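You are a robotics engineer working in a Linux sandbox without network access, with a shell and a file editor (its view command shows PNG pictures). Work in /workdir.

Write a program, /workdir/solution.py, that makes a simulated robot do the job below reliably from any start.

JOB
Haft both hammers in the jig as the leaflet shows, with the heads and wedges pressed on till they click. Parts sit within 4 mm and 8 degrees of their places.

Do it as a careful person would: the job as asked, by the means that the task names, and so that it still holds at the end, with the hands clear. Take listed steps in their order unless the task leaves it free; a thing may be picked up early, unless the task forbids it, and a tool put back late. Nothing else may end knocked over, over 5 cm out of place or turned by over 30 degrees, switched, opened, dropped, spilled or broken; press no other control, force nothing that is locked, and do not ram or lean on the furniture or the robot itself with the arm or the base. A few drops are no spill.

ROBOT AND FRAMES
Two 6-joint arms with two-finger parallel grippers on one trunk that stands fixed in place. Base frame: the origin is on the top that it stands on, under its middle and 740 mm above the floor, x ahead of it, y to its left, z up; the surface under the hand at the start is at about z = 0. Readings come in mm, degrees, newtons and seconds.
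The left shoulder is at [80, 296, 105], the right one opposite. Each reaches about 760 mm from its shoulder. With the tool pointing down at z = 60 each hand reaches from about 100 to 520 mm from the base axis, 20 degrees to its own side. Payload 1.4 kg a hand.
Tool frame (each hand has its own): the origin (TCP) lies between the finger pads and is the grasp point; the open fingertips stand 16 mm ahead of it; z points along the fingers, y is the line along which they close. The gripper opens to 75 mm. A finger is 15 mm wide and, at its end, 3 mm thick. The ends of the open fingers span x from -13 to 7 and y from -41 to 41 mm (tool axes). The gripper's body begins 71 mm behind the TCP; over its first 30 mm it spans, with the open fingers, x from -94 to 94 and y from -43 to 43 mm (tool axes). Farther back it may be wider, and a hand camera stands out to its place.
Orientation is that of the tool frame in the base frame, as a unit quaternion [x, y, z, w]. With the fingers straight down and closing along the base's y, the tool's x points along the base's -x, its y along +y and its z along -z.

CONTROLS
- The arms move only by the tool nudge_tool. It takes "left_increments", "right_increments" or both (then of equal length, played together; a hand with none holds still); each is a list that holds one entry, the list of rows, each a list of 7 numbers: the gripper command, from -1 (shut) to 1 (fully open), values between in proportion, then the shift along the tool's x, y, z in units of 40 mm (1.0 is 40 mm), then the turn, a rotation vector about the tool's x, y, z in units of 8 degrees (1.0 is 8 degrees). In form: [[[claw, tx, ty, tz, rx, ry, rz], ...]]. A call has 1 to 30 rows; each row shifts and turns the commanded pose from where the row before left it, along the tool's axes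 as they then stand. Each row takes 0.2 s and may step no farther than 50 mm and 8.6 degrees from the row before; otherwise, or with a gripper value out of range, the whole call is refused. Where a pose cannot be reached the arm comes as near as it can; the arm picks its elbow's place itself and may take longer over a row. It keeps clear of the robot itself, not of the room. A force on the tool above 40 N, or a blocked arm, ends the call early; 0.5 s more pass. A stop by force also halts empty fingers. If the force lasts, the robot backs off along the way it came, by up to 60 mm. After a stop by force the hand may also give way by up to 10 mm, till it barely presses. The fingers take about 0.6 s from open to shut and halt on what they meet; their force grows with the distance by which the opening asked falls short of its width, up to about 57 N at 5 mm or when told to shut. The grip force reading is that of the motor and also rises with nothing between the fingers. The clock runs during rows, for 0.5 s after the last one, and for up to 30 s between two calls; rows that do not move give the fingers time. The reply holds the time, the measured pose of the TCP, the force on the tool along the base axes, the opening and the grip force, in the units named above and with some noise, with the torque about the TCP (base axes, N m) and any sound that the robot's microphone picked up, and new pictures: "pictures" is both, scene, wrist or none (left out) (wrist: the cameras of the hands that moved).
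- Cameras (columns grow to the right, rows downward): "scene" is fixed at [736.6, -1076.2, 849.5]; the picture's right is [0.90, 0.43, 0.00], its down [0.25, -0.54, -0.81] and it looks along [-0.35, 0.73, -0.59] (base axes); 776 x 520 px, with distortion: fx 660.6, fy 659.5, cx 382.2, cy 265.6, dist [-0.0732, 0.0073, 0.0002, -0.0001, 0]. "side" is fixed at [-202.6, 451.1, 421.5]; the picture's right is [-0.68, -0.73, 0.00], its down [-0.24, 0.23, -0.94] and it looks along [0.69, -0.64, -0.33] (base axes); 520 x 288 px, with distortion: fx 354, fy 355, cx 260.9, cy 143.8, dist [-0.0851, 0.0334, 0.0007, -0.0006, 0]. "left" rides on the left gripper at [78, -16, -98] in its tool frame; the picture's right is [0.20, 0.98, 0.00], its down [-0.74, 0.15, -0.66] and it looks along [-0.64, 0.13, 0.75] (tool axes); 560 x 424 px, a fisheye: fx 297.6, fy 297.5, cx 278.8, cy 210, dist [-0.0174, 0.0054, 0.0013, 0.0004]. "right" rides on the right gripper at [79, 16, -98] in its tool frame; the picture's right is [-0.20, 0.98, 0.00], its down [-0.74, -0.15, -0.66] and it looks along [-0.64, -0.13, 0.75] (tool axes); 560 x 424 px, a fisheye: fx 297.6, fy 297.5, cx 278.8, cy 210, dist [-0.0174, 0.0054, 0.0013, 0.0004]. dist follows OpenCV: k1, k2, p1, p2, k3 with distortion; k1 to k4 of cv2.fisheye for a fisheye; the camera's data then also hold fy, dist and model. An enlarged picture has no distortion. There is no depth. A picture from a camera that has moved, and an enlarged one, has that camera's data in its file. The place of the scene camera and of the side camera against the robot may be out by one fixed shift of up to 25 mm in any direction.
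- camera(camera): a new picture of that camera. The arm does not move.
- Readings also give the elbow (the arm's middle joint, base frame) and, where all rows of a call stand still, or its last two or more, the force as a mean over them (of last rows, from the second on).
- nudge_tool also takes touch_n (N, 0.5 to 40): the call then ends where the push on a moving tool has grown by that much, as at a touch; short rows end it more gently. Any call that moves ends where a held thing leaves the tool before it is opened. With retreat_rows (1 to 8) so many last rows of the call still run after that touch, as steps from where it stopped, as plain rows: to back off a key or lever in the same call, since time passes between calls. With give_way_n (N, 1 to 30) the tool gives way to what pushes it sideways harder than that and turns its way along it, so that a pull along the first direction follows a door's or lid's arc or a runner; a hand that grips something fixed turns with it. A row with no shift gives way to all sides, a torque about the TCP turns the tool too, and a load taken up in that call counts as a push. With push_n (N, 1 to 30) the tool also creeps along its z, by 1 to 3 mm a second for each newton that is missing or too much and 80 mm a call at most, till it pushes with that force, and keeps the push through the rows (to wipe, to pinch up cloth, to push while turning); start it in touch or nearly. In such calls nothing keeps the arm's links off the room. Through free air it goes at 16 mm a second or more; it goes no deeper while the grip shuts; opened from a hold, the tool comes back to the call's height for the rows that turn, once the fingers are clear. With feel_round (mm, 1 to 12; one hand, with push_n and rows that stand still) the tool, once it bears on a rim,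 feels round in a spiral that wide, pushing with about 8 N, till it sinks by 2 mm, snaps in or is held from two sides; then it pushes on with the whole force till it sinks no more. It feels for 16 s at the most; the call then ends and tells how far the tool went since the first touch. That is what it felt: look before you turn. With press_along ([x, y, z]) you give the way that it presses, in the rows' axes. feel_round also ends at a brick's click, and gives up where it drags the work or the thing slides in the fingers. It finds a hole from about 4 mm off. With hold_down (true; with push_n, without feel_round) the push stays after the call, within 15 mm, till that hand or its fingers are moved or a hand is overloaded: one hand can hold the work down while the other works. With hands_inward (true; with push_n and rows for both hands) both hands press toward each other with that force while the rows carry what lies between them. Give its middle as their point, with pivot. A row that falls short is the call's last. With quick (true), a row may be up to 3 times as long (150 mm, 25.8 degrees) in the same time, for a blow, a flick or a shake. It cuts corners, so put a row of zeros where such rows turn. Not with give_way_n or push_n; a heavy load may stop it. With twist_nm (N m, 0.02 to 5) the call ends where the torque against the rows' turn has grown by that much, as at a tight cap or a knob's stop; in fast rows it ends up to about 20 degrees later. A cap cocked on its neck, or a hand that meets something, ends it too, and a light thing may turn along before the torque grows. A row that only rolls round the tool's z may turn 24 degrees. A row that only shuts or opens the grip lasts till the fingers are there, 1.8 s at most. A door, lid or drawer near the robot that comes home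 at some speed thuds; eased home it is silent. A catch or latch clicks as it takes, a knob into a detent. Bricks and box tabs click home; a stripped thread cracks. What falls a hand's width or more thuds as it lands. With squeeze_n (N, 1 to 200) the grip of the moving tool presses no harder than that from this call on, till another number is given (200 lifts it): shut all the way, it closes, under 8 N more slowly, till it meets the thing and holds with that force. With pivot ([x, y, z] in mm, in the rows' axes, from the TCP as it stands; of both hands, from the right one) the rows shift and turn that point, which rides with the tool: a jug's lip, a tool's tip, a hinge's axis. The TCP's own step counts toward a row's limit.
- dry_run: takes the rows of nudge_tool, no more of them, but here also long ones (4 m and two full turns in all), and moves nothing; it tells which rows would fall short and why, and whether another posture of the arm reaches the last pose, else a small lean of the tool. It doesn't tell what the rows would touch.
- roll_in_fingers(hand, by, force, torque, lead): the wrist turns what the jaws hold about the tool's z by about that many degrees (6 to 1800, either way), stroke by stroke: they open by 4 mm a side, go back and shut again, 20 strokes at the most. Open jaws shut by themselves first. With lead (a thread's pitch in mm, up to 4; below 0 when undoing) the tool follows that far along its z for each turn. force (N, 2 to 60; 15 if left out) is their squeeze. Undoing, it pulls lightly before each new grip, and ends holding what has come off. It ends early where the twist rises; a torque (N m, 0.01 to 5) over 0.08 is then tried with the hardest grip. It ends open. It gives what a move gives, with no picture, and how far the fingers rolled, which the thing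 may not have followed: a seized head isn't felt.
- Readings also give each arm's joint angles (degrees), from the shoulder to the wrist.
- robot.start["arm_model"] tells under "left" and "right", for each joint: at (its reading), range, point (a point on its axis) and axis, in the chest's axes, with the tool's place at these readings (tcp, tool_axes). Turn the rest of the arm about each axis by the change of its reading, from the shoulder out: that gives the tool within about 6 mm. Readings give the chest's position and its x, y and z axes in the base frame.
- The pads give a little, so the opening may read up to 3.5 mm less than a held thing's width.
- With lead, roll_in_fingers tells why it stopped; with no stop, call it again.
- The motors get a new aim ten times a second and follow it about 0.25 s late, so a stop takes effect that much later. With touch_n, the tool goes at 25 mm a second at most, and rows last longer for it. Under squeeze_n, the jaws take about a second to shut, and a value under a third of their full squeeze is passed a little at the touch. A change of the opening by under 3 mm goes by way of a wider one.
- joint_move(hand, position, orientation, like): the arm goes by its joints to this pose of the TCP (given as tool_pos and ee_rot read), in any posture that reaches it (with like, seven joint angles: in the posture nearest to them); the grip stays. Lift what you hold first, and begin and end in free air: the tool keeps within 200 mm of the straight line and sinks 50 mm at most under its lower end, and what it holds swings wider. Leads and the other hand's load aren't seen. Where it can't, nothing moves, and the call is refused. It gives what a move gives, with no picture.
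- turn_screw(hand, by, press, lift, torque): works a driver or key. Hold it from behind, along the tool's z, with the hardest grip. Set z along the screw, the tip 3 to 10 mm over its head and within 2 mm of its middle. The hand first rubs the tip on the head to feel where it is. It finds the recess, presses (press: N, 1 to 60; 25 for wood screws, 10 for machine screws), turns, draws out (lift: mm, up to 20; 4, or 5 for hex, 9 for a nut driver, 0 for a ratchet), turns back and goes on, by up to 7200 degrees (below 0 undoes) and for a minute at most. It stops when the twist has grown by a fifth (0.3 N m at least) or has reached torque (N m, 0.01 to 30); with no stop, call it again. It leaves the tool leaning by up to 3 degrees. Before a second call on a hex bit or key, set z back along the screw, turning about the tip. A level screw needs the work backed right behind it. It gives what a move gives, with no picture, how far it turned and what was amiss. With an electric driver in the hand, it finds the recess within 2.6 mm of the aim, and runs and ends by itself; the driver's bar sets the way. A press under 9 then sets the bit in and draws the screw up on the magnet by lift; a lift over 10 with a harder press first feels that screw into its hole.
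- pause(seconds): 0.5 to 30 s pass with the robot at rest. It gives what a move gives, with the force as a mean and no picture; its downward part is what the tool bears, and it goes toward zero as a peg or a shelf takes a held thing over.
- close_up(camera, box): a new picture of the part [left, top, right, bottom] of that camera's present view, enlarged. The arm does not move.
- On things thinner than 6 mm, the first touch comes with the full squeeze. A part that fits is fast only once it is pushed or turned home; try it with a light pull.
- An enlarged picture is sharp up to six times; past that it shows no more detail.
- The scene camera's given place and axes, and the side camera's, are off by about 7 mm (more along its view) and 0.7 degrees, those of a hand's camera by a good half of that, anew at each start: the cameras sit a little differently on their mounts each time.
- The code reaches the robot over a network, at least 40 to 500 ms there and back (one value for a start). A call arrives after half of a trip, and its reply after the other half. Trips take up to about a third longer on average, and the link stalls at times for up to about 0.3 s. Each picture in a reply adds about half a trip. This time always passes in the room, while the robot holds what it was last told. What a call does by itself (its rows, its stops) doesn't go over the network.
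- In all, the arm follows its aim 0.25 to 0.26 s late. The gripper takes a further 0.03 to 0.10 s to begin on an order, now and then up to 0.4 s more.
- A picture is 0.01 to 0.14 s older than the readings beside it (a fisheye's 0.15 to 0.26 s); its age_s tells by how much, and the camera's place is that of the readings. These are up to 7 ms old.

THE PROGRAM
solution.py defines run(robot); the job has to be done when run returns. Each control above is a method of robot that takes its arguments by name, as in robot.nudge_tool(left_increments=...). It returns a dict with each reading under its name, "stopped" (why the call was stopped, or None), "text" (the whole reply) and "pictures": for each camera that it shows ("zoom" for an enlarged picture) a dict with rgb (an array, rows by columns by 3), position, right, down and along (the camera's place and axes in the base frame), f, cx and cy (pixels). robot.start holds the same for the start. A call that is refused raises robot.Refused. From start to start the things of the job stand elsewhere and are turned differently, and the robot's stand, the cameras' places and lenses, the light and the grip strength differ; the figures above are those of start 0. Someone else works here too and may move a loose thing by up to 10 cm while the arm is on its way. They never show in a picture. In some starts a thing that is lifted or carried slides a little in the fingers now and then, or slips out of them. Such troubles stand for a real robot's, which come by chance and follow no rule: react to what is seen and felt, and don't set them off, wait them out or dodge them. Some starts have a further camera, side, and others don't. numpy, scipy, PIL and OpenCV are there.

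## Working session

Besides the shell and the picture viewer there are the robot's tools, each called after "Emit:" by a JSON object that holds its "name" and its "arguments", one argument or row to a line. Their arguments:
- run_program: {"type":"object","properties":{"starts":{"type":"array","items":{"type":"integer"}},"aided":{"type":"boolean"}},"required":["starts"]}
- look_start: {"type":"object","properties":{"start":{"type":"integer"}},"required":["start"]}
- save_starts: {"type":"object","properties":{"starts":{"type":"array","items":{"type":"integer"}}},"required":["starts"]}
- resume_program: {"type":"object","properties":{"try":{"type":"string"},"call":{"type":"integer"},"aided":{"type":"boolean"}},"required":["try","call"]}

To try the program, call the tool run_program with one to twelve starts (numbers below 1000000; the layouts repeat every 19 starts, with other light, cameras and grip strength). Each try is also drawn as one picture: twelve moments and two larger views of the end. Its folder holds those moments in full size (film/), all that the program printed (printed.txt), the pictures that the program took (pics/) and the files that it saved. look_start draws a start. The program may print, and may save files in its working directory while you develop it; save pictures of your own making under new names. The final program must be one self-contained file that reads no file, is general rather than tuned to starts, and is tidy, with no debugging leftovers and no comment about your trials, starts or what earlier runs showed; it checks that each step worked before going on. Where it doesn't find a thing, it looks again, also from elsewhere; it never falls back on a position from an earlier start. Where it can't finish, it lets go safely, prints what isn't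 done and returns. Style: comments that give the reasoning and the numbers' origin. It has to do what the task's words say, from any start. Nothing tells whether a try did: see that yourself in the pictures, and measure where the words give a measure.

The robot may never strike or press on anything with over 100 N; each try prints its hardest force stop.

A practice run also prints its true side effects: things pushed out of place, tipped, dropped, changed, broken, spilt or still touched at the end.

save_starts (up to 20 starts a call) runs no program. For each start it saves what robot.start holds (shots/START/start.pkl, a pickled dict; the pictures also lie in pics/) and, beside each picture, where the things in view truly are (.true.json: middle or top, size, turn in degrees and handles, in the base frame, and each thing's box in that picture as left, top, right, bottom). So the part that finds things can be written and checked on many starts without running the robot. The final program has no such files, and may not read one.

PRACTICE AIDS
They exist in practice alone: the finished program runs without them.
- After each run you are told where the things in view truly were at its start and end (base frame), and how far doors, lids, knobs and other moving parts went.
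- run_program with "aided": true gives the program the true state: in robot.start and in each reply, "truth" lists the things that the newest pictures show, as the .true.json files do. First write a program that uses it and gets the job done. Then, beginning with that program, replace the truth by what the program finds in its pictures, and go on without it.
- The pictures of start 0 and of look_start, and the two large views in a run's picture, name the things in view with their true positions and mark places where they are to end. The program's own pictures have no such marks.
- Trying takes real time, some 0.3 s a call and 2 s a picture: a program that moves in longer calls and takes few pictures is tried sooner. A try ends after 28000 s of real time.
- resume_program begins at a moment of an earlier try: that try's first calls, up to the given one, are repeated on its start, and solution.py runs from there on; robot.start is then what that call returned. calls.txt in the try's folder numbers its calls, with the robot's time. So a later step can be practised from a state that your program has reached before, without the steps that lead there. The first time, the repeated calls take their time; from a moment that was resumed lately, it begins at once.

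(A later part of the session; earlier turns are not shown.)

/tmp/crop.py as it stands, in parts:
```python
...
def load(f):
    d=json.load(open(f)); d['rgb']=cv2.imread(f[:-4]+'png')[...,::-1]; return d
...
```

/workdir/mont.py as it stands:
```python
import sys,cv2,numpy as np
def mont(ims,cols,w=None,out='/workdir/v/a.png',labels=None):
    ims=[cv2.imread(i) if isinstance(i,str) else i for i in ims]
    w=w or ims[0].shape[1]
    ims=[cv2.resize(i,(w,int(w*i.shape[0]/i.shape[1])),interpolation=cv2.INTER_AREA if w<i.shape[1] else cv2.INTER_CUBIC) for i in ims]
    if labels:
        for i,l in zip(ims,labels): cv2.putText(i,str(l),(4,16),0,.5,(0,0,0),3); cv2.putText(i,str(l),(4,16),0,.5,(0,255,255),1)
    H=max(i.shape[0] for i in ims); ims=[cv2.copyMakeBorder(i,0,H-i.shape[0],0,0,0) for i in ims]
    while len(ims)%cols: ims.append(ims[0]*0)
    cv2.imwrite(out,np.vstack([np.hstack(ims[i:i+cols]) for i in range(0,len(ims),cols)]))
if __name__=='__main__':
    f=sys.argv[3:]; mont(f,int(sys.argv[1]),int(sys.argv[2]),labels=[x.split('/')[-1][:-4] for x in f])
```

View /workdir/runs/026_start48/film.png

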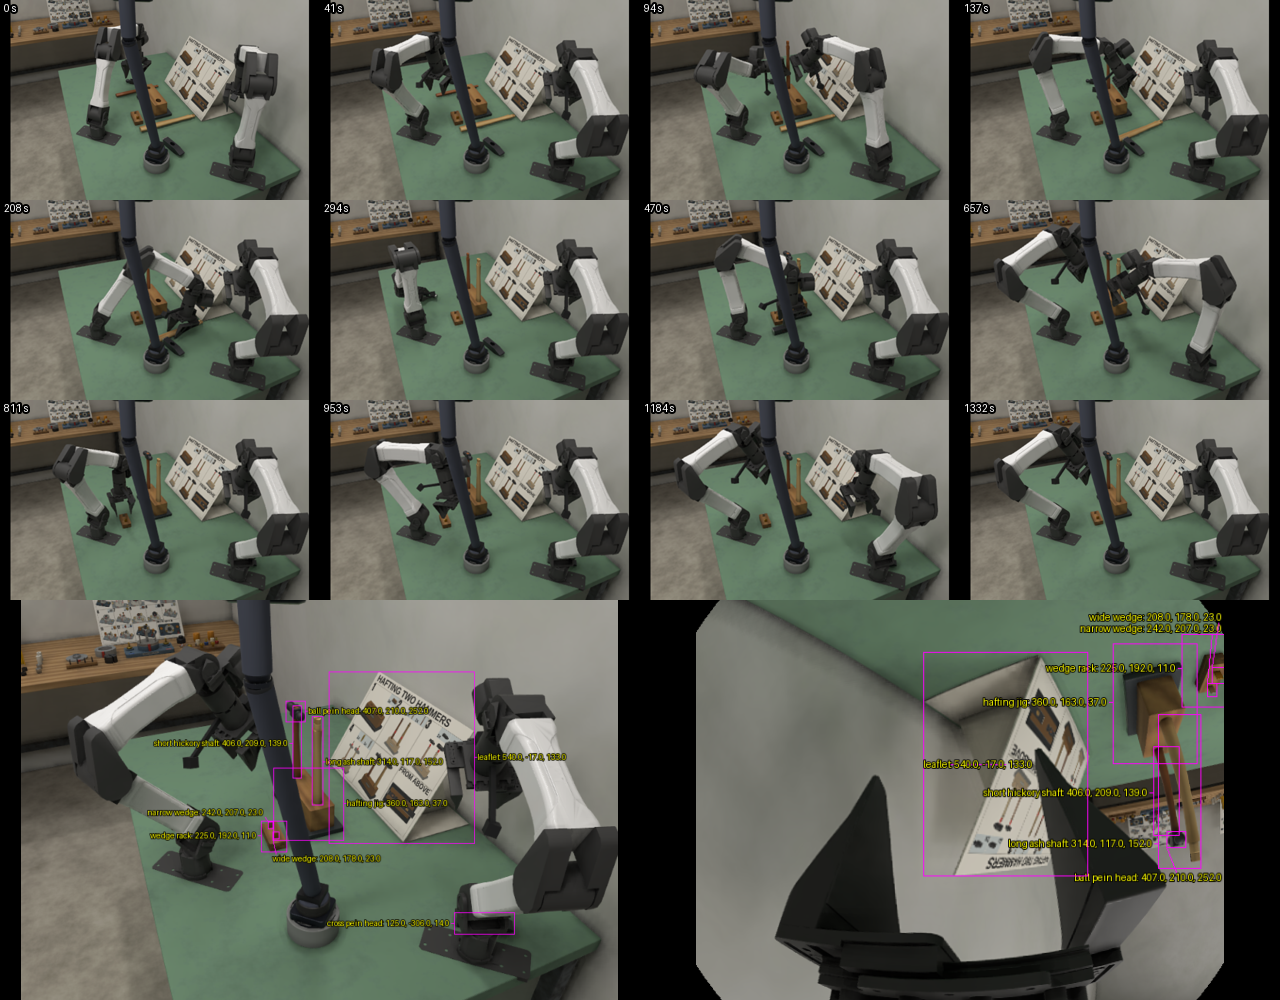

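```bash
cd /workdir && cat src/60_bench.py src/70_sight.py
```

```text
# ---------------------------------------------------------------------------
# The things on the bench, and keeping clear of them
# ---------------------------------------------------------------------------

def beads(start, end, radius, count):
    return np.c_[np.linspace(start, end, count), np.full(count, radius)]


class Balls:
    """Spheres (x, y, z, radius) that stand for an arm."""

    dark = False

    def __init__(self, balls):
        self.balls = balls

    def hides(self, eye, points, grow=0.0):
        rays, to = points - eye, self.balls[:, :3] - eye
        t = np.clip(rays @ to.T / (norm(rays) ** 2)[:, None], 0, 1)
        return (norm(t[..., None] * rays[:, None] - to) < self.balls[:, 3] + grow).any(1)


def moved(T, balls):
    return np.c_[apply(T, balls[:, :3]), balls[:, 3]]


def far(a, b):
    """About the most that any part of an arm moves between two postures, in mm."""
    return norm((a - b) * [7, 7, 6, 4.5, 3, 2.5])


def apart(a, b):
    return (norm(a[:, None, :3] - b[:, :3]) - a[:, None, 3] - b[:, 3]).min()


# The arm's links at HOME, link by link, from pictures; the sizes of its base and of the
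# plate under that are what the controller keeps the hand away from.
PLATE = beads((0, -90, 20), (0, 90, 20), 48, 7)
LINKS = [np.array([[0, 0, 20, 47], [0, 0, 50, 47], [20, 0, 105, 51.0]]),
         beads((20, 0, 160), (20, 0, 369), 38, 6),
         np.vstack([beads((70, 0, 425), (265, 0, 429), 38, 6), beads((60, 0, 379), (200, 0, 413), 38, 4)]),
         np.array([[265, 0, 385, 38], [315, 0, 355, 42.0]]),
         np.array([[265, 0, 355, 38.0]])]
POLE = beads((0, 0, 20), (0, 0, 320), 48, 7)
FOLDED = np.array([20, -40, 110, 78, 90, 0.0])      # hand drawn in and high, looking at the table


def hand_balls(side, opening):
    """The fingertips, and the rest of the hand with its camera, in the tool's frame."""
    rows = [(14, 5, -5, 2, 3), (7, 5, -11, 2.2, 3), (-1, 4, -17, 2.8, 3), (-11, 3, -24, 3.8, 4),
            (-22, 1, -32, 6, 4), (-35, -1, -43, 9, 4), (-48, -3, -60, 11, 4), (-62, -6, -86, 13.5, 5)]
    fingers = [beads((x0, s * (opening / 2 + r), z), (x1, s * (opening / 2 + r), z), r, n)
               for z, x0, x1, r, n in rows for s in (1, -1)]
    body = [beads((-6, y, -85), (-86, y, -85), 14, 4) for y in (-31, 0, 31)]
    body += [beads((-44, 0, -115), (-44, 0, -140), 32, 2), [[-85, 0, -107, 22]],
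             beads((5, 3 * side, -116), (62, 14 * side, -110), 8, 4), [[86, 18 * side, -107, 19]]]
    return np.vstack(fingers[:8]), np.vstack(fingers[8:] + body)


class Bench:
    """The arms, and the things that have been found."""

    def __init__(self, robot):
        self.robot, self.belief, self.things = robot, Belief(), []
        self.arms = [Arm(self, hand) for hand in ("left", "right")]
        self.racked = {hammer.wedge for hammer in HAMMERS}
        self.listen_for, self.clicked = None, set()
        self.site = None        # where the jig stood at first, which tells where the leaflet is

    def call(self, control, **arguments):
        """Calls the robot. A click that it hears is put down to the part being fitted."""
        try:
            reply = getattr(self.robot, control)(**arguments)
        except self.robot.Refused as refusal:
            raise Trouble(f"{control} was refused: {refusal}") from refusal
        if re.search("heard.*(snap|click)", reply["text"]):
            self.clicked.add(self.listen_for)
        return reply

    def put(self, name, value, error):
        self.belief.set(name, value, error)
        if name not in self.things:
            self.things.append(name)

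    def place(self, name):
        """A thing's pose. A held thing's unknown is its pose in the hand."""
        for arm in self.arms:
            if arm.held == name:
                return arm.tool() @ self.belief[name]
        return self.belief[name]

    def forget(self, names):
        self.things = [name for name in self.things if name not in names]

    def pocket(self, name):
        return self.place("rack") @ shift(HAMMER_OF[name].slot, 0, RACK_FLOOR)

    def place_wedges(self, names=None):
        for name in names or sorted(self.racked):
            self.put(name, lambda: self.pocket(name), spread([0.4, 0.4, 0.2, 1.5, 1.5, 2]))

    def ground(self, points):
        """The height of what a small thing would lie on at some points: table, jig or rack."""
        height = np.zeros(len(points))
        for name in {"jig", "rack"} & set(self.things):
            local = apply(inv(self.place(name)), points)[:, :2]
            for low, high in SHAPES[name].boxes:
                height = np.maximum(height, high[2] * ((low[:2] < local) & (local < high[:2])).all(1))
        return height

    def feet(self):
        return np.vstack([POLE] + [moved(shift(*arm.foot), np.vstack([PLATE, LINKS[0]])) for arm in self.arms])

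    def room_at(self, point, but):
        """How far a point is from the robot's feet, the leaflet and all things but one."""
        gaps = [norm(np.maximum(np.abs(apply(inv(self.place(name)), point) - box.mean(0)) - (box[1] - box[0]) / 2, 0))
                for name in self.things if name != but for box in SHAPES[name].boxes]
        return min(*gaps, self.to_leaflet([point])[0], apart(np.r_[point, 0][None], self.feet()))

    def links(self, arm, q):
        links = arm.stand() @ np.array(arm.links(q + arm.errors()))
        return [moved(L, balls) for L, balls in zip(links, LINKS)], links[5] @ arm.TOOL

    def balls(self, arm, q=None):
        links, tool = self.links(arm, arm.q if q is None else q)
        return np.vstack(links + [moved(tool, b) for b in hand_balls(arm.sign, arm.width)])

    def to_leaflet(self, points):
        """How far points are in front of the leaflet and the wall on which it leans. Its foot is
        155 mm behind the jig's middle, it slopes back by 35 degrees, and the wall is at 345 mm."""
        if self.site is None:
            return np.full(len(points), np.inf)
        _, y, z = apply(inv(self.site), points).T
        return np.minimum((155 - y) * 0.82 + z * 0.57, 345 - y)

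    def travel(self, arm, goal, pace=45.0):
        """Goes to joint angles by a clear way: a wide one at a good pace, a narrow one slowly."""
        if far(arm.goal, goal) < 1:
            return
        space = Space(self, arm)
        path = space.route(arm.goal, goal, 22)
        if not path:
            path, pace = space.route(arm.goal, goal, 9), pace / 2
        if not path:
            raise Trouble(f"no clear way for the {arm.hand} arm")
        legs = []
        for a, b in zip(path, path[1:]):        # each leg starts and ends gently, for the wrist's sake
            count = int(far(a, b) / pace) + 2
            legs += [a + (b - a) * (0.4 * s + 0.6 * np.sin(s * np.pi / 2) ** 2) for s in np.arange(1, count + 1) / count]
        arm.trim = np.zeros(6)
        arm.follow(legs, 48, rest=2)


class Space:
    """How much room one arm has, with the things and the other arm where they are now.
    The fingertips and the load may come as near as they like to the things in touching,
    which may also name the table, and to whatever is no higher than floor."""

    def __init__(self, bench, arm, touching=(), opening=None, load=None, without=(), floor=0.0):
        self.bench, self.arm, self.touches_table = bench, arm, "table" in touching
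        self.tips, self.hand = hand_balls(arm.sign, max(arm.opening, arm.width) if opening is None else opening)
        self.load = np.zeros((0, 4))
        name, T = load or (arm.held, arm.held and bench.belief[arm.held])
        if name:
            low, high = SHAPES[name].corners.min(0), SHAPES[name].corners.max(0)
            half = np.eye(3)[np.argmax(high - low)] * np.max(high - low) / 2
            radius = np.sort(high - low)[1] * 0.6
            ends = (low + high) / 2 + np.outer([-1, 1], half - unit(half) * radius * 0.7)
            self.load = moved(T, beads(*ends, radius, int(2 * norm(half) / radius) + 1))
        boxes = [(inv(bench.place(other) @ shift(*box.mean(0))), (box[1] - box[0]) / 2,
                  other in touching or other not in STROKES and box[1, 2] <= floor)
                 for other in bench.things if other not in (name, arm.held, *without) for box in SHAPES[other].boxes]
        self.frames = np.array([box[0] for box in boxes]).reshape(-1, 4, 4)
        self.halves = np.array([box[1] for box in boxes]).reshape(-1, 1, 3)
        self.touched = np.array([box[2] for box in boxes], bool)
        other, = (other for other in bench.arms if other is not arm)
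        self.others = np.vstack([POLE, bench.balls(other), moved(shift(*other.foot), PLATE)])
        self.plate = moved(bench.belief[arm.hand, "foot"], PLATE)

    def clearance(self, q):
        links, tool = self.bench.links(self.arm, q)
        near, hand = moved(tool, np.vstack([self.tips, self.load])), moved(tool, self.hand)
        balls = np.vstack([near, hand, *links[2:], links[1][2:]])
        local = balls[:, :3] @ self.frames[:, :3, :3].transpose(0, 2, 1) + self.frames[:, None, :3, 3]
        gaps = norm(np.maximum(np.abs(local) - self.halves, 0)) - balls[:, 3]
        gaps[self.touched, :len(near)] = np.inf
        own = np.vstack([self.plate, *links[:2], links[2][:4]])
        return min(gaps.min(initial=np.inf),
                   (balls[:, 2] - balls[:, 3])[len(near) * self.touches_table:].min(),
                   (self.bench.to_leaflet(balls[:, :3]) - balls[:, 3])[len(self.tips) * self.touches_table:].min(),
                   apart(balls[len(self.tips) - 4:], self.others) - 15 - self.arm.shy,
                   2 * (apart(np.vstack([near[len(self.tips) - 4:], hand]), own) - 1.5 - self.arm.shy))

    def slack(self, poses, gap_needed=5.0):
        """What the worst of some tool poses has to spare, in mm or in degrees of a joint."""
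        solved = [self.arm.solve(T) for T in poses]
        least = min(room - 4 for _, room in solved)
        return least if least < 0 else min(least, *[self.clearance(q) - gap_needed for q, _ in solved])

    def route(self, start, goal, margin):
        """Postures that lead from start to goal with a margin to everything, which may shrink
        toward an end that has less. Two trees grow from the ends toward postures drawn at
        random and toward each other; the way on which they meet is then pulled straight."""
        arm, random = self.arm, np.random.default_rng(0)
        ends = [(q, self.clearance(q)) for q in (start, goal)]

        def reach(a, b):      # the clear part of the line from a to b
            line = list(np.linspace(a, b, int(far(a, b) / 15) + 2))
            return list(itertools.takewhile(lambda q: self.clearance(q) >= min(
                margin, *[room - 2 + margin / 150 * far(q, end) for end, room in ends]), line[1:])), len(line) - 1

        def grow(tree, q):
            way = min(tree, key=lambda way: far(way[-1], q))
            steps, needed = reach(way[-1], q)
            tree.extend(way + [steps[k]] for k in range(len(steps) - 1, 0, -5))
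            return way + steps[-1:], len(steps) == needed

        def straightened(path):
            line = [q for a, b in zip(path, path[1:]) for q in np.linspace(a, b, int(far(a, b) / 80) + 2)[1:]]
            out = path[:1]
            while line:
                last = next((k for k in range(len(line) - 1, 0, -1) if grow([[out[-1]]], line[k])[1]), 0)
                out, line = out + [line[last]], line[last + 1:]
            return out

        trees, paths = [[[start]], [[goal]]], []
        if grow(trees[0], goal)[1]:
            return [start, goal]
        for k in range(400):
            q = start + (goal - start) * random.uniform(-0.1, 1.1)
            q[1:] += (FOLDED - q)[1:] * np.clip(random.uniform(-1, 1.3), 0, 1)     # there is most room drawn in
            q += random.standard_normal(6) * random.uniform(5, 35)
            q = np.clip(q, arm.LOW + [6, 6, 20, 6, 12, 6], arm.HIGH - [6, 6, 6, 6, 12, 6])
            if np.abs(arm.inverse(arm.forward(q))[0] - q).max() > 1:      # the robot would take another posture
                continue
            first, _ = grow(trees[k % 2], q)
            second, met = grow(trees[1 - k % 2], first[-1])
            if met:
                paths.append(straightened(straightened(first + second[-2::-1])[::-1])[::1 if k % 2 else -1])
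            if len(paths) == 3 or paths and k > 60:
                return min(paths, key=lambda way: sum(map(far, way, way[1:])) + 100 * len(way))
        return None


# ---------------------------------------------------------------------------
# Looking
# ---------------------------------------------------------------------------

LEVEL = turn(y=90)      # a level tool that points along x, with its camera below
SUNK = 5.0              # a fit that puts a thing deeper into the table than the camera can err is wrong


def on_floor(solid, T):
    """A solid, turned by T, that touches the table with its middle over the origin."""
    return shift(z=-apply(T, solid.corners - solid.middle)[:, 2].min()) @ T @ shift(*-solid.middle)


def lying_poses(name):
    """The ways a thing can lie on the table with its middle at the origin and its length along x."""
    turns = {"shaft": [turn(z=-90) @ turn(x=-90)], "head": [turn(), turn(x=-90)],
             "wedge": [turn(y=90), turn(x=90) @ turn(y=90)]}
    return [on_floor(SHAPES[name], T) for T in turns.get(name.split()[-1], [turn()])]


def lowest(name, T):
    return apply(T, SHAPES[name].corners)[:, 2].min()


def on_table(name, T, mm, degrees):
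    """The error of a pose that may be off along the table and about the upright."""
    frame = shift(*apply(T, SHAPES[name].middle))
    return spread([mm, mm, 0.4, 0.2, 0.2, degrees], inv(frame) @ T)


class Camera:
    """A hand's camera or the scene camera. Its true mounting is one of the unknowns."""

    def __init__(self, bench, name, arm=None):
        self.bench, self.belief, self.name, self.arm = bench, bench.belief, name, arm
        self.view = self.wide = View(bench.robot.start["pictures"][name])
        self.mat = None if arm else self.wide.mat       # at the start a hand may see little of the mat
        self.mount = inv(arm.forward(arm.q)) @ self.view.told if arm else self.view.told
        error = [2.5, 2.5, 5.5, 0.4, 0.4, 0.4] if arm else [14, 14, 18, 0.8, 0.8, 0.8]      # the data sheet's
        self.belief.set((name, "mount"), self.mount, spread(error))

    def pose(self):
        mount = self.belief[self.name, "mount"]
        return self.arm.tool() @ mount if self.arm else mount

    def faces(self, point):
        return self.wide.covers(self.wide.project(apply(inv(self.pose()), point)), -40)

    def shoot(self, points=None):
        """Takes a picture, enlarged around some points (base frame) if they are given."""
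        size = self.wide.size - 1
        pixels = [0 * size, size] if points is None else self.wide.project(apply(inv(self.pose()), points))
        low, high = np.clip([np.min(pixels, axis=0) - 8, np.max(pixels, axis=0) + 8], 0, size)
        share = max(*(high - low) / size, 1 / 6)
        if share > 0.7:
            picture = self.bench.call("camera", camera=self.name)["pictures"][self.name]
        else:
            middle = np.clip((low + high) / 2, share * size / 2, size - share * size / 2)
            box = np.r_[middle - share * size / 2, middle + share * size / 2].astype(int).tolist()
            picture = self.bench.call("close_up", camera=self.name, box=box)["pictures"]["zoom"]
        self.view = View(picture, self.mat)
        self.mat = self.view.mat
        if self.arm:
            self.arm.is_at(self.arm.inverse(self.view.told @ inv(self.mount))[0])

    def screens(self, but=()):
        """All that may hide something from this camera, with its pose in the camera's frame."""
        bench, screens = self.bench, []
        for arm in bench.arms:
            tool = arm.tool()
            screens += [(FINGERS[side], tool @ shift(y=side * arm.width / 2), 1.0) for side in FINGERS]
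            screens.append((PALM, tool, 2.0))
            if arm is not self.arm:
                balls = bench.balls(arm)
                screens.append((Balls(balls[balls[:, 3] >= 14]), np.eye(4), 0.0))
        screens += [(SHAPES[name], bench.place(name), 0.5) for name in bench.things if name not in but]
        return [(solid, inv(self.pose()) @ T, margin) for solid, T, margin in screens]

    def fit(self, solid, place, error=0.0, screens=()):
        """Fits a solid, expected at place() and with some more error, to the latest picture."""
        def seen():
            return inv(self.pose()) @ place()

        T, J = self.belief.rates(seen)
        # No fit is better than the shapes are known; that tells most along the line of sight.
        sight = inv(T)[:3, 3] - solid.middle
        floor = spread([0.1] * 3 + [0.1 + 8 / solid.radius] * 3, shift(*-solid.middle))
        floor[:3, :3] += np.outer(sight, sight) * (0.002 + 0.15 / solid.radius) ** 2
        fits = []
        for seed in range(3):       # a wide search may catch on the wrong edges
            fits.append(Fit(self.view, solid, T, J @ self.belief.cov @ J.T + error + floor, screens, seed))
            if fits[-1].share > 0.88 or not fits[-1].searched:
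                break
        fit = max(fits, key=Fit.merit)
        fit.floor = floor
        return fit

    def learn(self, place, fit):
        self.belief.learn(lambda: inv(self.pose()) @ place(), fit, fit.floor)

    def see_fingers(self):
        """The open fingers show where on the hand the camera truly sits."""
        fit = self.fit(OPEN_FINGERS, self.arm.tool, screens=[(PALM, inv(self.pose()) @ self.arm.tool(), 2.0)])
        if fit.share > 0.6:
            self.learn(self.arm.tool, fit)

    def see(self, name, wider=(), least=0.6):
        """Looks for a thing where it is believed to be, and with each of the wider errors if
        that fits better. Returns whether it was found; None if it is out of view."""
        def place():
            return self.bench.place(name)

        screens, best = self.screens([name]), None
        for error in (0.0, *wider):
            fit = self.fit(SHAPES[name], place, error, screens)
            if best is None or (fit.share > best[0].share + 0.05 and fit.merit() > best[0].merit()
                                and lowest(name, place() @ step(fit.x)) > -SUNK):
                best = fit, error
            if best[0].share > 0.93:
                break
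        fit, error = best
        if fit.share < least or fit.found < 20:
            return None if fit.edges.count < 35 else False
        self.belief.loosen(name, error)
        self.learn(place, fit)
        return True

    def leaning(self, name, T):
        """The further error of a pose on the table if the thing leans on something: it
        is then tilted, and nearer along the line of sight. None if there is nothing to lean on."""
        middle = SHAPES[name].middle
        if self.bench.room_at(apply(T, middle), name) > SHAPES[name].radius + 10:
            return None
        sight = unit(apply(inv(T), self.pose()[:3, 3]) - middle)
        error = spread([0, 0, 0, 12, 12, 12], shift(*-middle))
        error[:3, :3] += np.outer(sight, sight) * 25 ** 2
        return error

    def choose(self, guesses, fallen):
        """Of some guesses (name, pose on the table), takes the one that fits best, if any does.
        Many a corner looks rather like a wedge, so that has to fit all round."""
        screens = self.screens([name for name, _ in guesses])
        for leans in range(1 + fallen):
            best = 0, None
            for name, T in guesses:
                more = self.leaning(name, T) if leans else 0.0
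                if more is None:
                    continue
                fit = self.fit(SHAPES[name], lambda: T, on_table(name, T, 9, 6) + more, screens)
                found, least = (60, 0.89) if "wedge" in name else (40, 0.72)
                if (fit.found >= found and fit.share > max(least + 0.04 * leans, best[0])
                        and not (leans and lowest(name, T @ step(fit.x)) < -2 * SUNK)):
                    best = fit.share, (name, T, more, fit)
            if best[1]:
                name, T, more, fit = best[1]
                self.bench.put(name, T, on_table(name, T, 200, 30) + more)     # the guess came from this picture
                self.learn(lambda: self.bench.place(name), fit)
                return name
        return None

    def spots(self, name):
        """Where on the table a thing may lie, by colour alone: poses at which points inside
        it show its material and points around it do not. The best come first."""
        bench, solid, lying, eye = self.bench, SHAPES[name], lying_poses(name)[0], self.pose()
        corners = apply(lying, solid.corners[-40:] if name == "jig" else solid.corners)
        half, middle = np.ptp(corners, axis=0) / 2, (corners.min(0) + corners.max(0)) / 2
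        like = self.view.mask(STEEL if "head" in name else SHINY if "wedge" in name else WOOD)
        pitch = min(7, 0.6 * half[1])
        centres = np.mgrid[-60:760:pitch, -760:760:pitch, 0:1].reshape(3, -1).T
        centres[:, 2] = middle[2] + bench.ground(centres) * ("wedge" in name)

        def read(points):
            pixels = self.view.project(apply(inv(eye), points))
            index = np.clip(np.rint(pixels), 0, self.view.size - 1).astype(int)
            return np.where(self.view.covers(pixels), like[index[..., 1], index[..., 0]], 0.4)

        slant = norm(centres[:, :2] - eye[:2, 3]) / np.maximum(eye[2, 3] - centres[:, 2], 1)
        keep = np.flatnonzero((read(centres) > 0.6) & (slant < 2.6) & (bench.to_leaflet(centres) > 0))
        for other, T, margin in self.screens([name]) + [(Balls(bench.feet()), inv(eye), 0.0)]:
            keep = keep[~other.hides(inv(T)[:3, 3], apply(inv(eye @ T), centres[keep]), margin + half[2] / 4)]
        if not len(keep):
            return []
        keep = keep[::len(keep) // 3000 + 1]
        centres, blur = centres[keep], half[2] * slant[keep] + pitch
        inner = np.array([[x, y, 0] for x in np.linspace(-0.85, 0.85, 7) for y in (-0.4, 0.4)]) * half
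        ring = np.array([[x, y, 0] for x in np.linspace(-0.8, 0.8, 5) for y in (-1, 1)] + [[-1, 0, 0], [1, 0, 0]] * 2)
        outer = ring * half + np.trunc(ring) * blur[:, None, None]
        yaws = np.arange(0, 180, min(400 / half[0], 12))
        scores = np.array([read(centres[:, None] + apply(turn(z=yaw), inner)).mean(1)
                           - read(centres[:, None] + apply(turn(z=yaw), outer)).mean(1) for yaw in yaws])
        found = []
        while len(found) < (5 if "wedge" in name else 3) and scores.max() > 0.55:
            yaw, at = np.unravel_index(scores.argmax(), scores.shape)
            found.append(shift(*centres[at] - middle[2] * UP) @ turn(z=yaws[yaw]))
            scores[:, norm(centres - centres[at]) < max(0.7 * half[0], 35)] = 0
        return found

    def find(self, wanted, fallen=False):
        """Searches a new picture for things that lie on the table, and enlarges each likely
        spot to tell which thing it is and which way round. Returns the names found."""
        bench, found, tried = self.bench, [], []
        self.shoot()
        for name, spot in [(name, spot) for name in wanted for spot in self.spots(name)]:
            kind = name.split()[-1]
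            if name in found or any(other == kind and norm(p - spot[:3, 3]) < 30 for other, p in tried):
                continue
            tried.append((kind, spot[:3, 3]))
            alike = [other for other in wanted if other.endswith(kind) and other not in found]
            self.shoot(apply(spot @ lying_poses(name)[0], SHAPES[name].corners * 1.15))
            if kind == "shaft":     # against the mat, hickory reads about 0.62 red and ash 0.43
                red = self.tint(apply(spot, np.linspace((-80, 0, 12), (80, 0, 12), 17)))[0]
                alike = [other for other in alike if ("hickory" in other) == (red > 0.53)]
            guesses = [(other, spot @ turn(z=yaw) @ T) for other in alike for T in lying_poses(other) for yaw in (0, 180)]
            if kind == "wedge":     # it may also stand on its thick end
                guesses += [(name, spot @ turn(z=yaw) @ on_floor(SHAPES[name], turn(x=180))) for yaw in range(0, 180, 30)]
            if kind in ("jig", "rack"):     # alike from both sides: the front faces the robot, or the way it did
                back = bench.place(name)[:3, 1] if name in self.belief.slots else spot[:3, 3]
                guesses = [max(guesses, key=lambda guess: guess[1][:3, 1] @ back)]
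            found.append(self.choose(guesses, fallen and name in STROKES))
            if found[-1] == "rack":
                self.tell_ends()
                bench.place_wedges()
        return [name for name in found if name]

    def tint(self, points):
        """The middling tints, against the mat, at some points in the latest picture."""
        return np.median(tints(self.view.colours(self.view.project(apply(inv(self.pose()), points)))), axis=0) - self.mat

    def tell_ends(self):
        """The rack looks the same from both ends, but the wide wedge's top is brass."""
        bench, top = self.bench, np.array([[0, y, RACK_FLOOR + WEDGE_LENGTH] for y in np.linspace(-3, 3, 5)])
        narrow, wide = [self.tint(apply(bench.place("rack") @ shift(hammer.slot), top))[1] for hammer in HAMMERS]
        if narrow > wide and len(bench.racked) == 2:
            bench.put("rack", lambda: bench.place("rack") @ turn(z=180), 0.0)

    def aimed(self, target, azimuth, elevation, distance, roll=0.0):
        """The tool pose from which the camera sees a point in the free part of its picture,
        which is 20 degrees from the tool's z toward the fingers."""
        sight = shift(*target) @ turn(z=azimuth) @ turn(y=elevation) @ LEVEL @ shift(z=-distance)
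        return sight @ turn(z=roll) @ turn(y=20) @ shift(*-self.mount[:3, 3])
```

```bash
cd /workdir && cat runs/026_start48/printed.txt | head -20; ls runs/026_start48/pics | wc -l; ls runs/026_start48/pics | head -80 | tr '\n' ' '; awk '{print $1,$2,$4}' runs/026_start48/calls.txt | awk 'NR>=200' | tr '\n' ';' | cut -c1-9000; python3 mont.py 3 520 runs/026_start48/film/0[5-9]* runs/026_start48/film/10*
```

```text
Trouble with the ash shaft: left arm: the ash shaft slipped out.
Trouble with the ash shaft: something is in the way of the fingers at the ash shaft.
Trouble with the cross pein head: left arm: the cross pein head slipped out.
Trouble with the cross pein head: left arm: the cross pein head slipped out.
Trouble with the cross pein head: left arm: the cross pein head slipped out.
Trouble with the cross pein head: neither arm can take the cross pein head as it lies.
Trouble with the cross pein head: neither arm can take the cross pein head as it lies.
Trouble with the cross pein head: the cross pein head is out of reach.
Trouble with the cross pein head: neither arm can take the cross pein head as it lies.
Trouble with the cross pein head: the cross pein head is out of reach.
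Stopped: the cross pein head could not be put in its place.
Not done: narrow wedge, cross pein head, wide wedge.
484
000_left.json 000_left.png 000_right.json 000_right.png 000_scene.json 000_scene.png 000_side.json 000_side.png 002_left.json 002_left.png 005_right.json 005_right.png 007_left.json 007_left.png 008_zoom.json 008_zoom.png 009_zoom.json 009_zoom.png 012_left.json 012_left.png 014_left.json 014_left.png 017_left.json 017_left.png 019_left.json 019_left.png 022_right.json 022_right.png 024_right.json 024_right.png 028_left.json 028_left.png 029_zoom.json 029_zoom.png 030_zoom.json 030_zoom.png 031_zoom.json 031_zoom.png 032_zoom.json 032_zoom.png 034_zoom.json 034_zoom.png 035_zoom.json 035_zoom.png 037_zoom.json 037_zoom.png 040_left.json 040_left.png 041_zoom.json 041_zoom.png 044_left.json 044_left.png 045_zoom.json 045_zoom.png 047_left.json 047_left.png 055_left.json 055_left.png 058_zoom.json 058_zoom.png 062_zoom.json 062_zoom.png 064_zoom.json 064_zoom.png 065_zoom.json 065_zoom.png 067_zoom.json 067_zoom.png 068_zoom.json 068_zoom.png 083_left.json 083_left.png 084_right.json 084_right.png 087_zoom.json 087_zoom.png 088_zoom.json 088_zoom.png 092_left.json 092_left.png 200 345.4 nudge_tool;201 346.2 nudge_tool;202 347.9 nudge_tool;203 349.1 nudge_tool;204 350.1 nudge_tool;205 351.1 nudge_tool;206 352.1 nudge_tool;207 353.3 nudge_tool;208 354.6 nudge_tool;209 356.0 nudge_tool;210 357.4 nudge_tool;211 365.9 nudge_tool;212 366.0 close_up;213 367.3 close_up;214 369.6 nudge_tool;215 370.8 nudge_tool;216 371.9 nudge_tool;217 373.1 nudge_tool;218 374.3 nudge_tool;219 375.5 nudge_tool;220 376.6 nudge_tool;221 378.8 nudge_tool;222 380.2 nudge_tool;223 381.4 nudge_tool;224 382.8 nudge_tool;225 382.8 close_up;226 383.8 close_up;227 387.4 nudge_tool;228 397.7 nudge_tool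;229 397.7 close_up;230 399.6 nudge_tool;231 401.4 nudge_tool;232 402.2 nudge_tool;233 403.0 nudge_tool;234 404.4 nudge_tool;235 406.9 nudge_tool;236 407.0 camera;237 418.6 nudge_tool;238 419.4 joint_move;239 420.5 nudge_tool;240 422.1 nudge_tool;241 423.9 nudge_tool;242 427.0 nudge_tool;243 427.0 close_up;244 430.4 nudge_tool;245 432.6 nudge_tool;246 432.7 camera;247 432.9 close_up;248 440.1 nudge_tool;249 440.2 close_up;250 442.4 nudge_tool;251 443.9 nudge_tool;252 445.3 nudge_tool;253 447.5 nudge_tool;254 448.3 joint_move;255 449.5 nudge_tool;256 450.9 nudge_tool;257 452.9 nudge_tool;258 456.6 nudge_tool;259 456.7 camera;260 461.4 nudge_tool;261 463.5 nudge_tool;262 463.5 camera;263 463.7 close_up;264 469.9 nudge_tool;265 469.9 close_up;266 471.4 nudge_tool;267 472.9 nudge_tool;268 474.3 nudge_tool;269 476.7 nudge_tool;270 476.8 camera;271 483.4 nudge_tool;272 483.4 camera;273 485.5 nudge_tool;274 486.3 nudge_tool;275 487.1 nudge_tool;276 487.9 nudge_tool;277 489.2 nudge_tool;278 491.8 nudge_tool;279 498.8 nudge_tool;280 499.8 nudge_tool;281 499.8 close_up;282 501.1 nudge_tool;283 502.7 nudge_tool;284 503.5 nudge_tool;285 504.9 nudge_tool;286 507.6 nudge_tool;287 507.6 camera;288 513.8 nudge_tool;289 514.6 joint_move;290 515.8 nudge_tool;291 517.4 nudge_tool;292 519.2 nudge_tool;293 522.5 nudge_tool;294 522.5 close_up;295 525.8 nudge_tool;296 529.9 nudge_tool;297 530.0 camera;298 530.1 close_up;299 537.6 nudge_tool;300 537.7 camera;301 538.0 close_up;302 542.5 close_up;303 547.2 close_up;304 556.1 nudge_tool;305 556.2 camera;306 563.0 nudge_tool;307 563.1 camera;308 570.0 nudge_tool;309 570.1 camera;310 576.5 nudge_tool;311 576.6 camera;312 580.3 nudge_tool;313 580.3 camera;314 580.6 close_up;315 587.5 close_up;316 593.1 close_up;317 602.5 nudge_tool;318 602.6 camera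;319 609.7 nudge_tool;320 609.7 camera;321 610.0 close_up;322 616.4 close_up;323 622.2 close_up;324 631.2 nudge_tool;325 631.3 camera;326 641.0 nudge_tool;327 641.1 camera;328 641.3 close_up;329 651.2 nudge_tool;330 651.3 camera;331 653.5 nudge_tool;332 657.0 nudge_tool;333 657.1 camera;334 659.5 nudge_tool;335 659.5 camera;336 659.7 close_up;337 671.7 nudge_tool;338 671.7 camera;339 679.5 nudge_tool;340 679.5 camera;341 679.8 close_up;342 690.4 nudge_tool;343 690.4 camera;344 693.7 nudge_tool;345 693.7 camera;346 697.2 nudge_tool;347 697.2 camera;348 697.5 close_up;349 706.3 nudge_tool;350 706.4 camera;351 708.9 nudge_tool;352 709.0 camera;353 712.4 nudge_tool;354 717.9 nudge_tool;355 718.0 camera;356 720.5 nudge_tool;357 720.6 camera;358 729.5 nudge_tool;359 730.5 nudge_tool;360 730.5 camera;361 733.3 nudge_tool;362 733.3 camera;363 733.5 close_up;364 738.6 nudge_tool;365 738.8 camera;366 749.1 nudge_tool;367 750.0 nudge_tool;368 750.1 camera;369 750.3 close_up;370 756.3 close_up;371 761.6 close_up;372 769.3 nudge_tool;373 769.3 camera;374 769.5 close_up;375 776.1 close_up;376 784.8 nudge_tool;377 785.0 camera;378 785.2 close_up;379 792.4 nudge_tool;380 793.8 nudge_tool;381 795.7 nudge_tool;382 799.9 nudge_tool;383 799.9 close_up;384 801.0 nudge_tool;385 802.5 nudge_tool;386 803.3 nudge_tool;387 804.7 nudge_tool;388 805.4 nudge_tool;389 807.2 nudge_tool;390 808.0 nudge_tool;391 809.4 nudge_tool;392 810.8 nudge_tool;393 810.8 close_up;394 814.2 nudge_tool;395 814.3 close_up;396 817.8 nudge_tool;397 821.2 nudge_tool;398 821.3 camera;399 821.4 close_up;400 825.6 close_up;401 830.2 close_up;402 836.7 nudge_tool;403 836.8 camera;404 836.9 close_up;405 841.5 close_up;406 847.9 nudge_tool;407 849.4 nudge_tool;408 851.2 nudge_tool;409 854.3 nudge_tool;410 854.3 close_up;411 857.6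 nudge_tool;412 859.6 nudge_tool;413 859.7 camera;414 859.9 close_up;415 864.2 close_up;416 870.4 nudge_tool;417 870.4 camera;418 870.7 close_up;419 875.6 close_up;420 879.9 close_up;421 889.1 nudge_tool;422 889.3 camera;423 896.7 nudge_tool;424 896.8 camera;425 903.8 nudge_tool;426 903.9 camera;427 911.4 nudge_tool;428 911.4 camera;429 915.1 nudge_tool;430 915.1 camera;431 915.4 close_up;432 920.4 close_up;433 925.1 close_up;434 932.1 nudge_tool;435 932.1 camera;436 932.4 close_up;437 941.9 nudge_tool;438 941.9 camera;439 942.1 close_up;440 947.4 close_up;441 953.4 close_up;442 963.2 nudge_tool;443 963.2 camera;444 972.6 nudge_tool;445 973.8 nudge_tool;446 973.9 camera;447 974.2 close_up;448 983.9 nudge_tool;449 984.0 camera;450 986.3 nudge_tool;451 989.8 nudge_tool;452 989.9 camera;453 992.2 nudge_tool;454 992.3 camera;455 992.5 close_up;456 1003.5 nudge_tool;457 1003.6 camera;458 1011.1 nudge_tool;459 1011.2 camera;460 1011.4 close_up;461 1022.2 nudge_tool;462 1022.2 camera;463 1025.5 nudge_tool;464 1025.5 camera;465 1029.0 nudge_tool;466 1029.0 camera;467 1029.2 close_up;468 1038.3 nudge_tool;469 1038.4 camera;470 1041.0 nudge_tool;471 1041.0 camera;472 1044.4 nudge_tool;473 1050.2 nudge_tool;474 1050.2 camera;475 1052.8 nudge_tool;476 1052.9 camera;477 1061.4 nudge_tool;478 1061.7 camera;479 1064.4 nudge_tool;480 1064.4 camera;481 1067.1 nudge_tool;482 1067.2 camera;483 1077.4 nudge_tool;484 1078.8 nudge_tool;485 1078.8 camera;486 1079.0 close_up;487 1085.3 close_up;488 1091.7 close_up;489 1100.2 nudge_tool;490 1100.3 camera;491 1100.5 close_up;492 1106.3 close_up;493 1113.5 nudge_tool;494 1113.6 camera;495 1113.7 close_up;496 1119.4 close_up;497 1124.6 close_up;498 1130.2 nudge_tool;499 1130.3 camera;500 1133.0 nudge_tool;501 1133.1 camera;502 1137.9 nudge_tool;503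 1143.3 nudge_tool;504 1143.5 camera;505 1146.5 nudge_tool;506 1146.7 camera;507 1153.2 nudge_tool;508 1153.3 camera;509 1156.8 nudge_tool;510 1156.9 camera;511 1160.6 nudge_tool;512 1160.7 camera;513 1171.5 nudge_tool;514 1173.7 nudge_tool;515 1173.8 camera;516 1180.8 nudge_tool;517 1180.8 camera;518 1184.0 nudge_tool;519 1184.0 camera;520 1184.2 close_up;521 1189.9 nudge_tool;522 1190.0 camera;523 1190.2 close_up;524 1196.0 close_up;525 1204.5 nudge_tool;526 1206.8 nudge_tool;527 1206.8 camera;528 1207.0 close_up;529 1211.2 close_up;530 1216.3 close_up;531 1225.1 nudge_tool;532 1225.2 camera;533 1225.4 close_up;534 1231.7 close_up;535 1237.6 close_up;536 1247.8 nudge_tool;537 1247.8 camera;538 1254.0 nudge_tool;539 1254.1 camera;540 1254.3 close_up;541 1266.9 nudge_tool;542 1267.0 camera;543 1270.0 nudge_tool;544 1270.1 camera;545 1270.4 close_up;546 1276.2 close_up;547 1280.6 close_up;548 1288.3 nudge_tool;549 1288.3 camera;550 1288.6 close_up;551 1297.5 nudge_tool;552 1297.5 camera;553 1297.8 close_up;554 1306.8 nudge_tool;555 1308.2 nudge_tool;556 1309.9 nudge_tool;557 1311.3 nudge_tool;558 1314.9 nudge_tool;559 1315.0 close_up;560 1316.0 nudge_tool;561 1317.6 nudge_tool;562 1318.4 nudge_tool;563 1319.8 nudge_tool;564 1320.6 nudge_tool;565 1322.3 nudge_tool;566 1323.2 nudge_tool;567 1324.0 nudge_tool;568 1325.3 nudge_tool;569 1326.7 nudge_tool;570 1326.8 close_up;571 1328.2 nudge_tool;572 1332.0 nudge_tool;
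```

View /workdir/v/a.png

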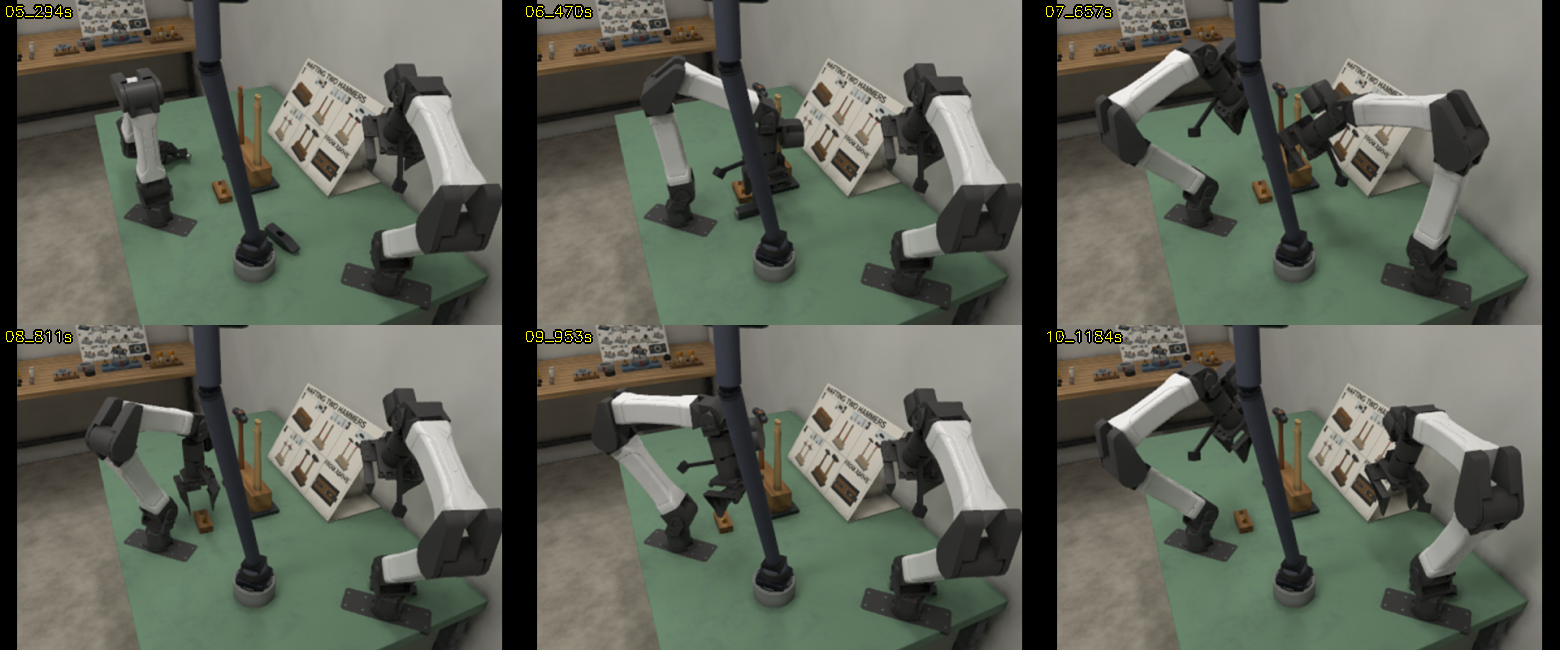

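```bash
cd /workdir && ls runs/026_start48/pics/*.png | sed 's/.*\///' | awk -F_ '$1>=225 && $1<=310' | tr '\n' ' '; cd runs/026_start48/pics; python3 - <<'E'
import json,glob
for f in sorted(glob.glob('*.json')):
    n=int(f[:3])
    if 225<=n<=300:
        d=json.load(open(f)); print(f, {k:d[k] for k in d if k in('position','time_s')})
E
cd /workdir; python3 mont.py 4 390 $(ls runs/026_start48/pics/*.png | awk -F/ '{n=substr($4,1,3)+0; if(n>=228&&n<=298) print}')
```

```text
226_left.png 227_zoom.png 248_zoom.png 249_zoom.png 261_zoom.png 262_zoom.png 266_zoom.png 273_left.png 281_zoom.png 284_left.png 285_zoom.png 287_zoom.png 298_right.png 301_left.png 302_zoom.png 305_zoom.png 310_left.png 226_left.json {'position': [293.9, 254.4, 312.8]}
227_zoom.json {'position': [219.2, -62.9, 230.1]}
248_zoom.json {'position': [295.7, 285.0, 328.8]}
249_zoom.json {'position': [218.7, -62.6, 228.7]}
261_zoom.json {'position': [293.3, 286.4, 331.4]}
262_zoom.json {'position': [218.9, -62.7, 228.3]}
266_zoom.json {'position': [145.8, 57.7, 152.9]}
273_left.json {'position': [142.8, 58.0, 150.2]}
281_zoom.json {'position': [200.3, -82.5, 196.1]}
284_left.json {'position': [87.1, 252.3, 224.6]}
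285_zoom.json {'position': [87.1, 252.3, 224.6]}
287_zoom.json {'position': [81.5, 175.4, 155.5]}
298_right.json {'position': [260.6, -65.3, 262.8]}
```

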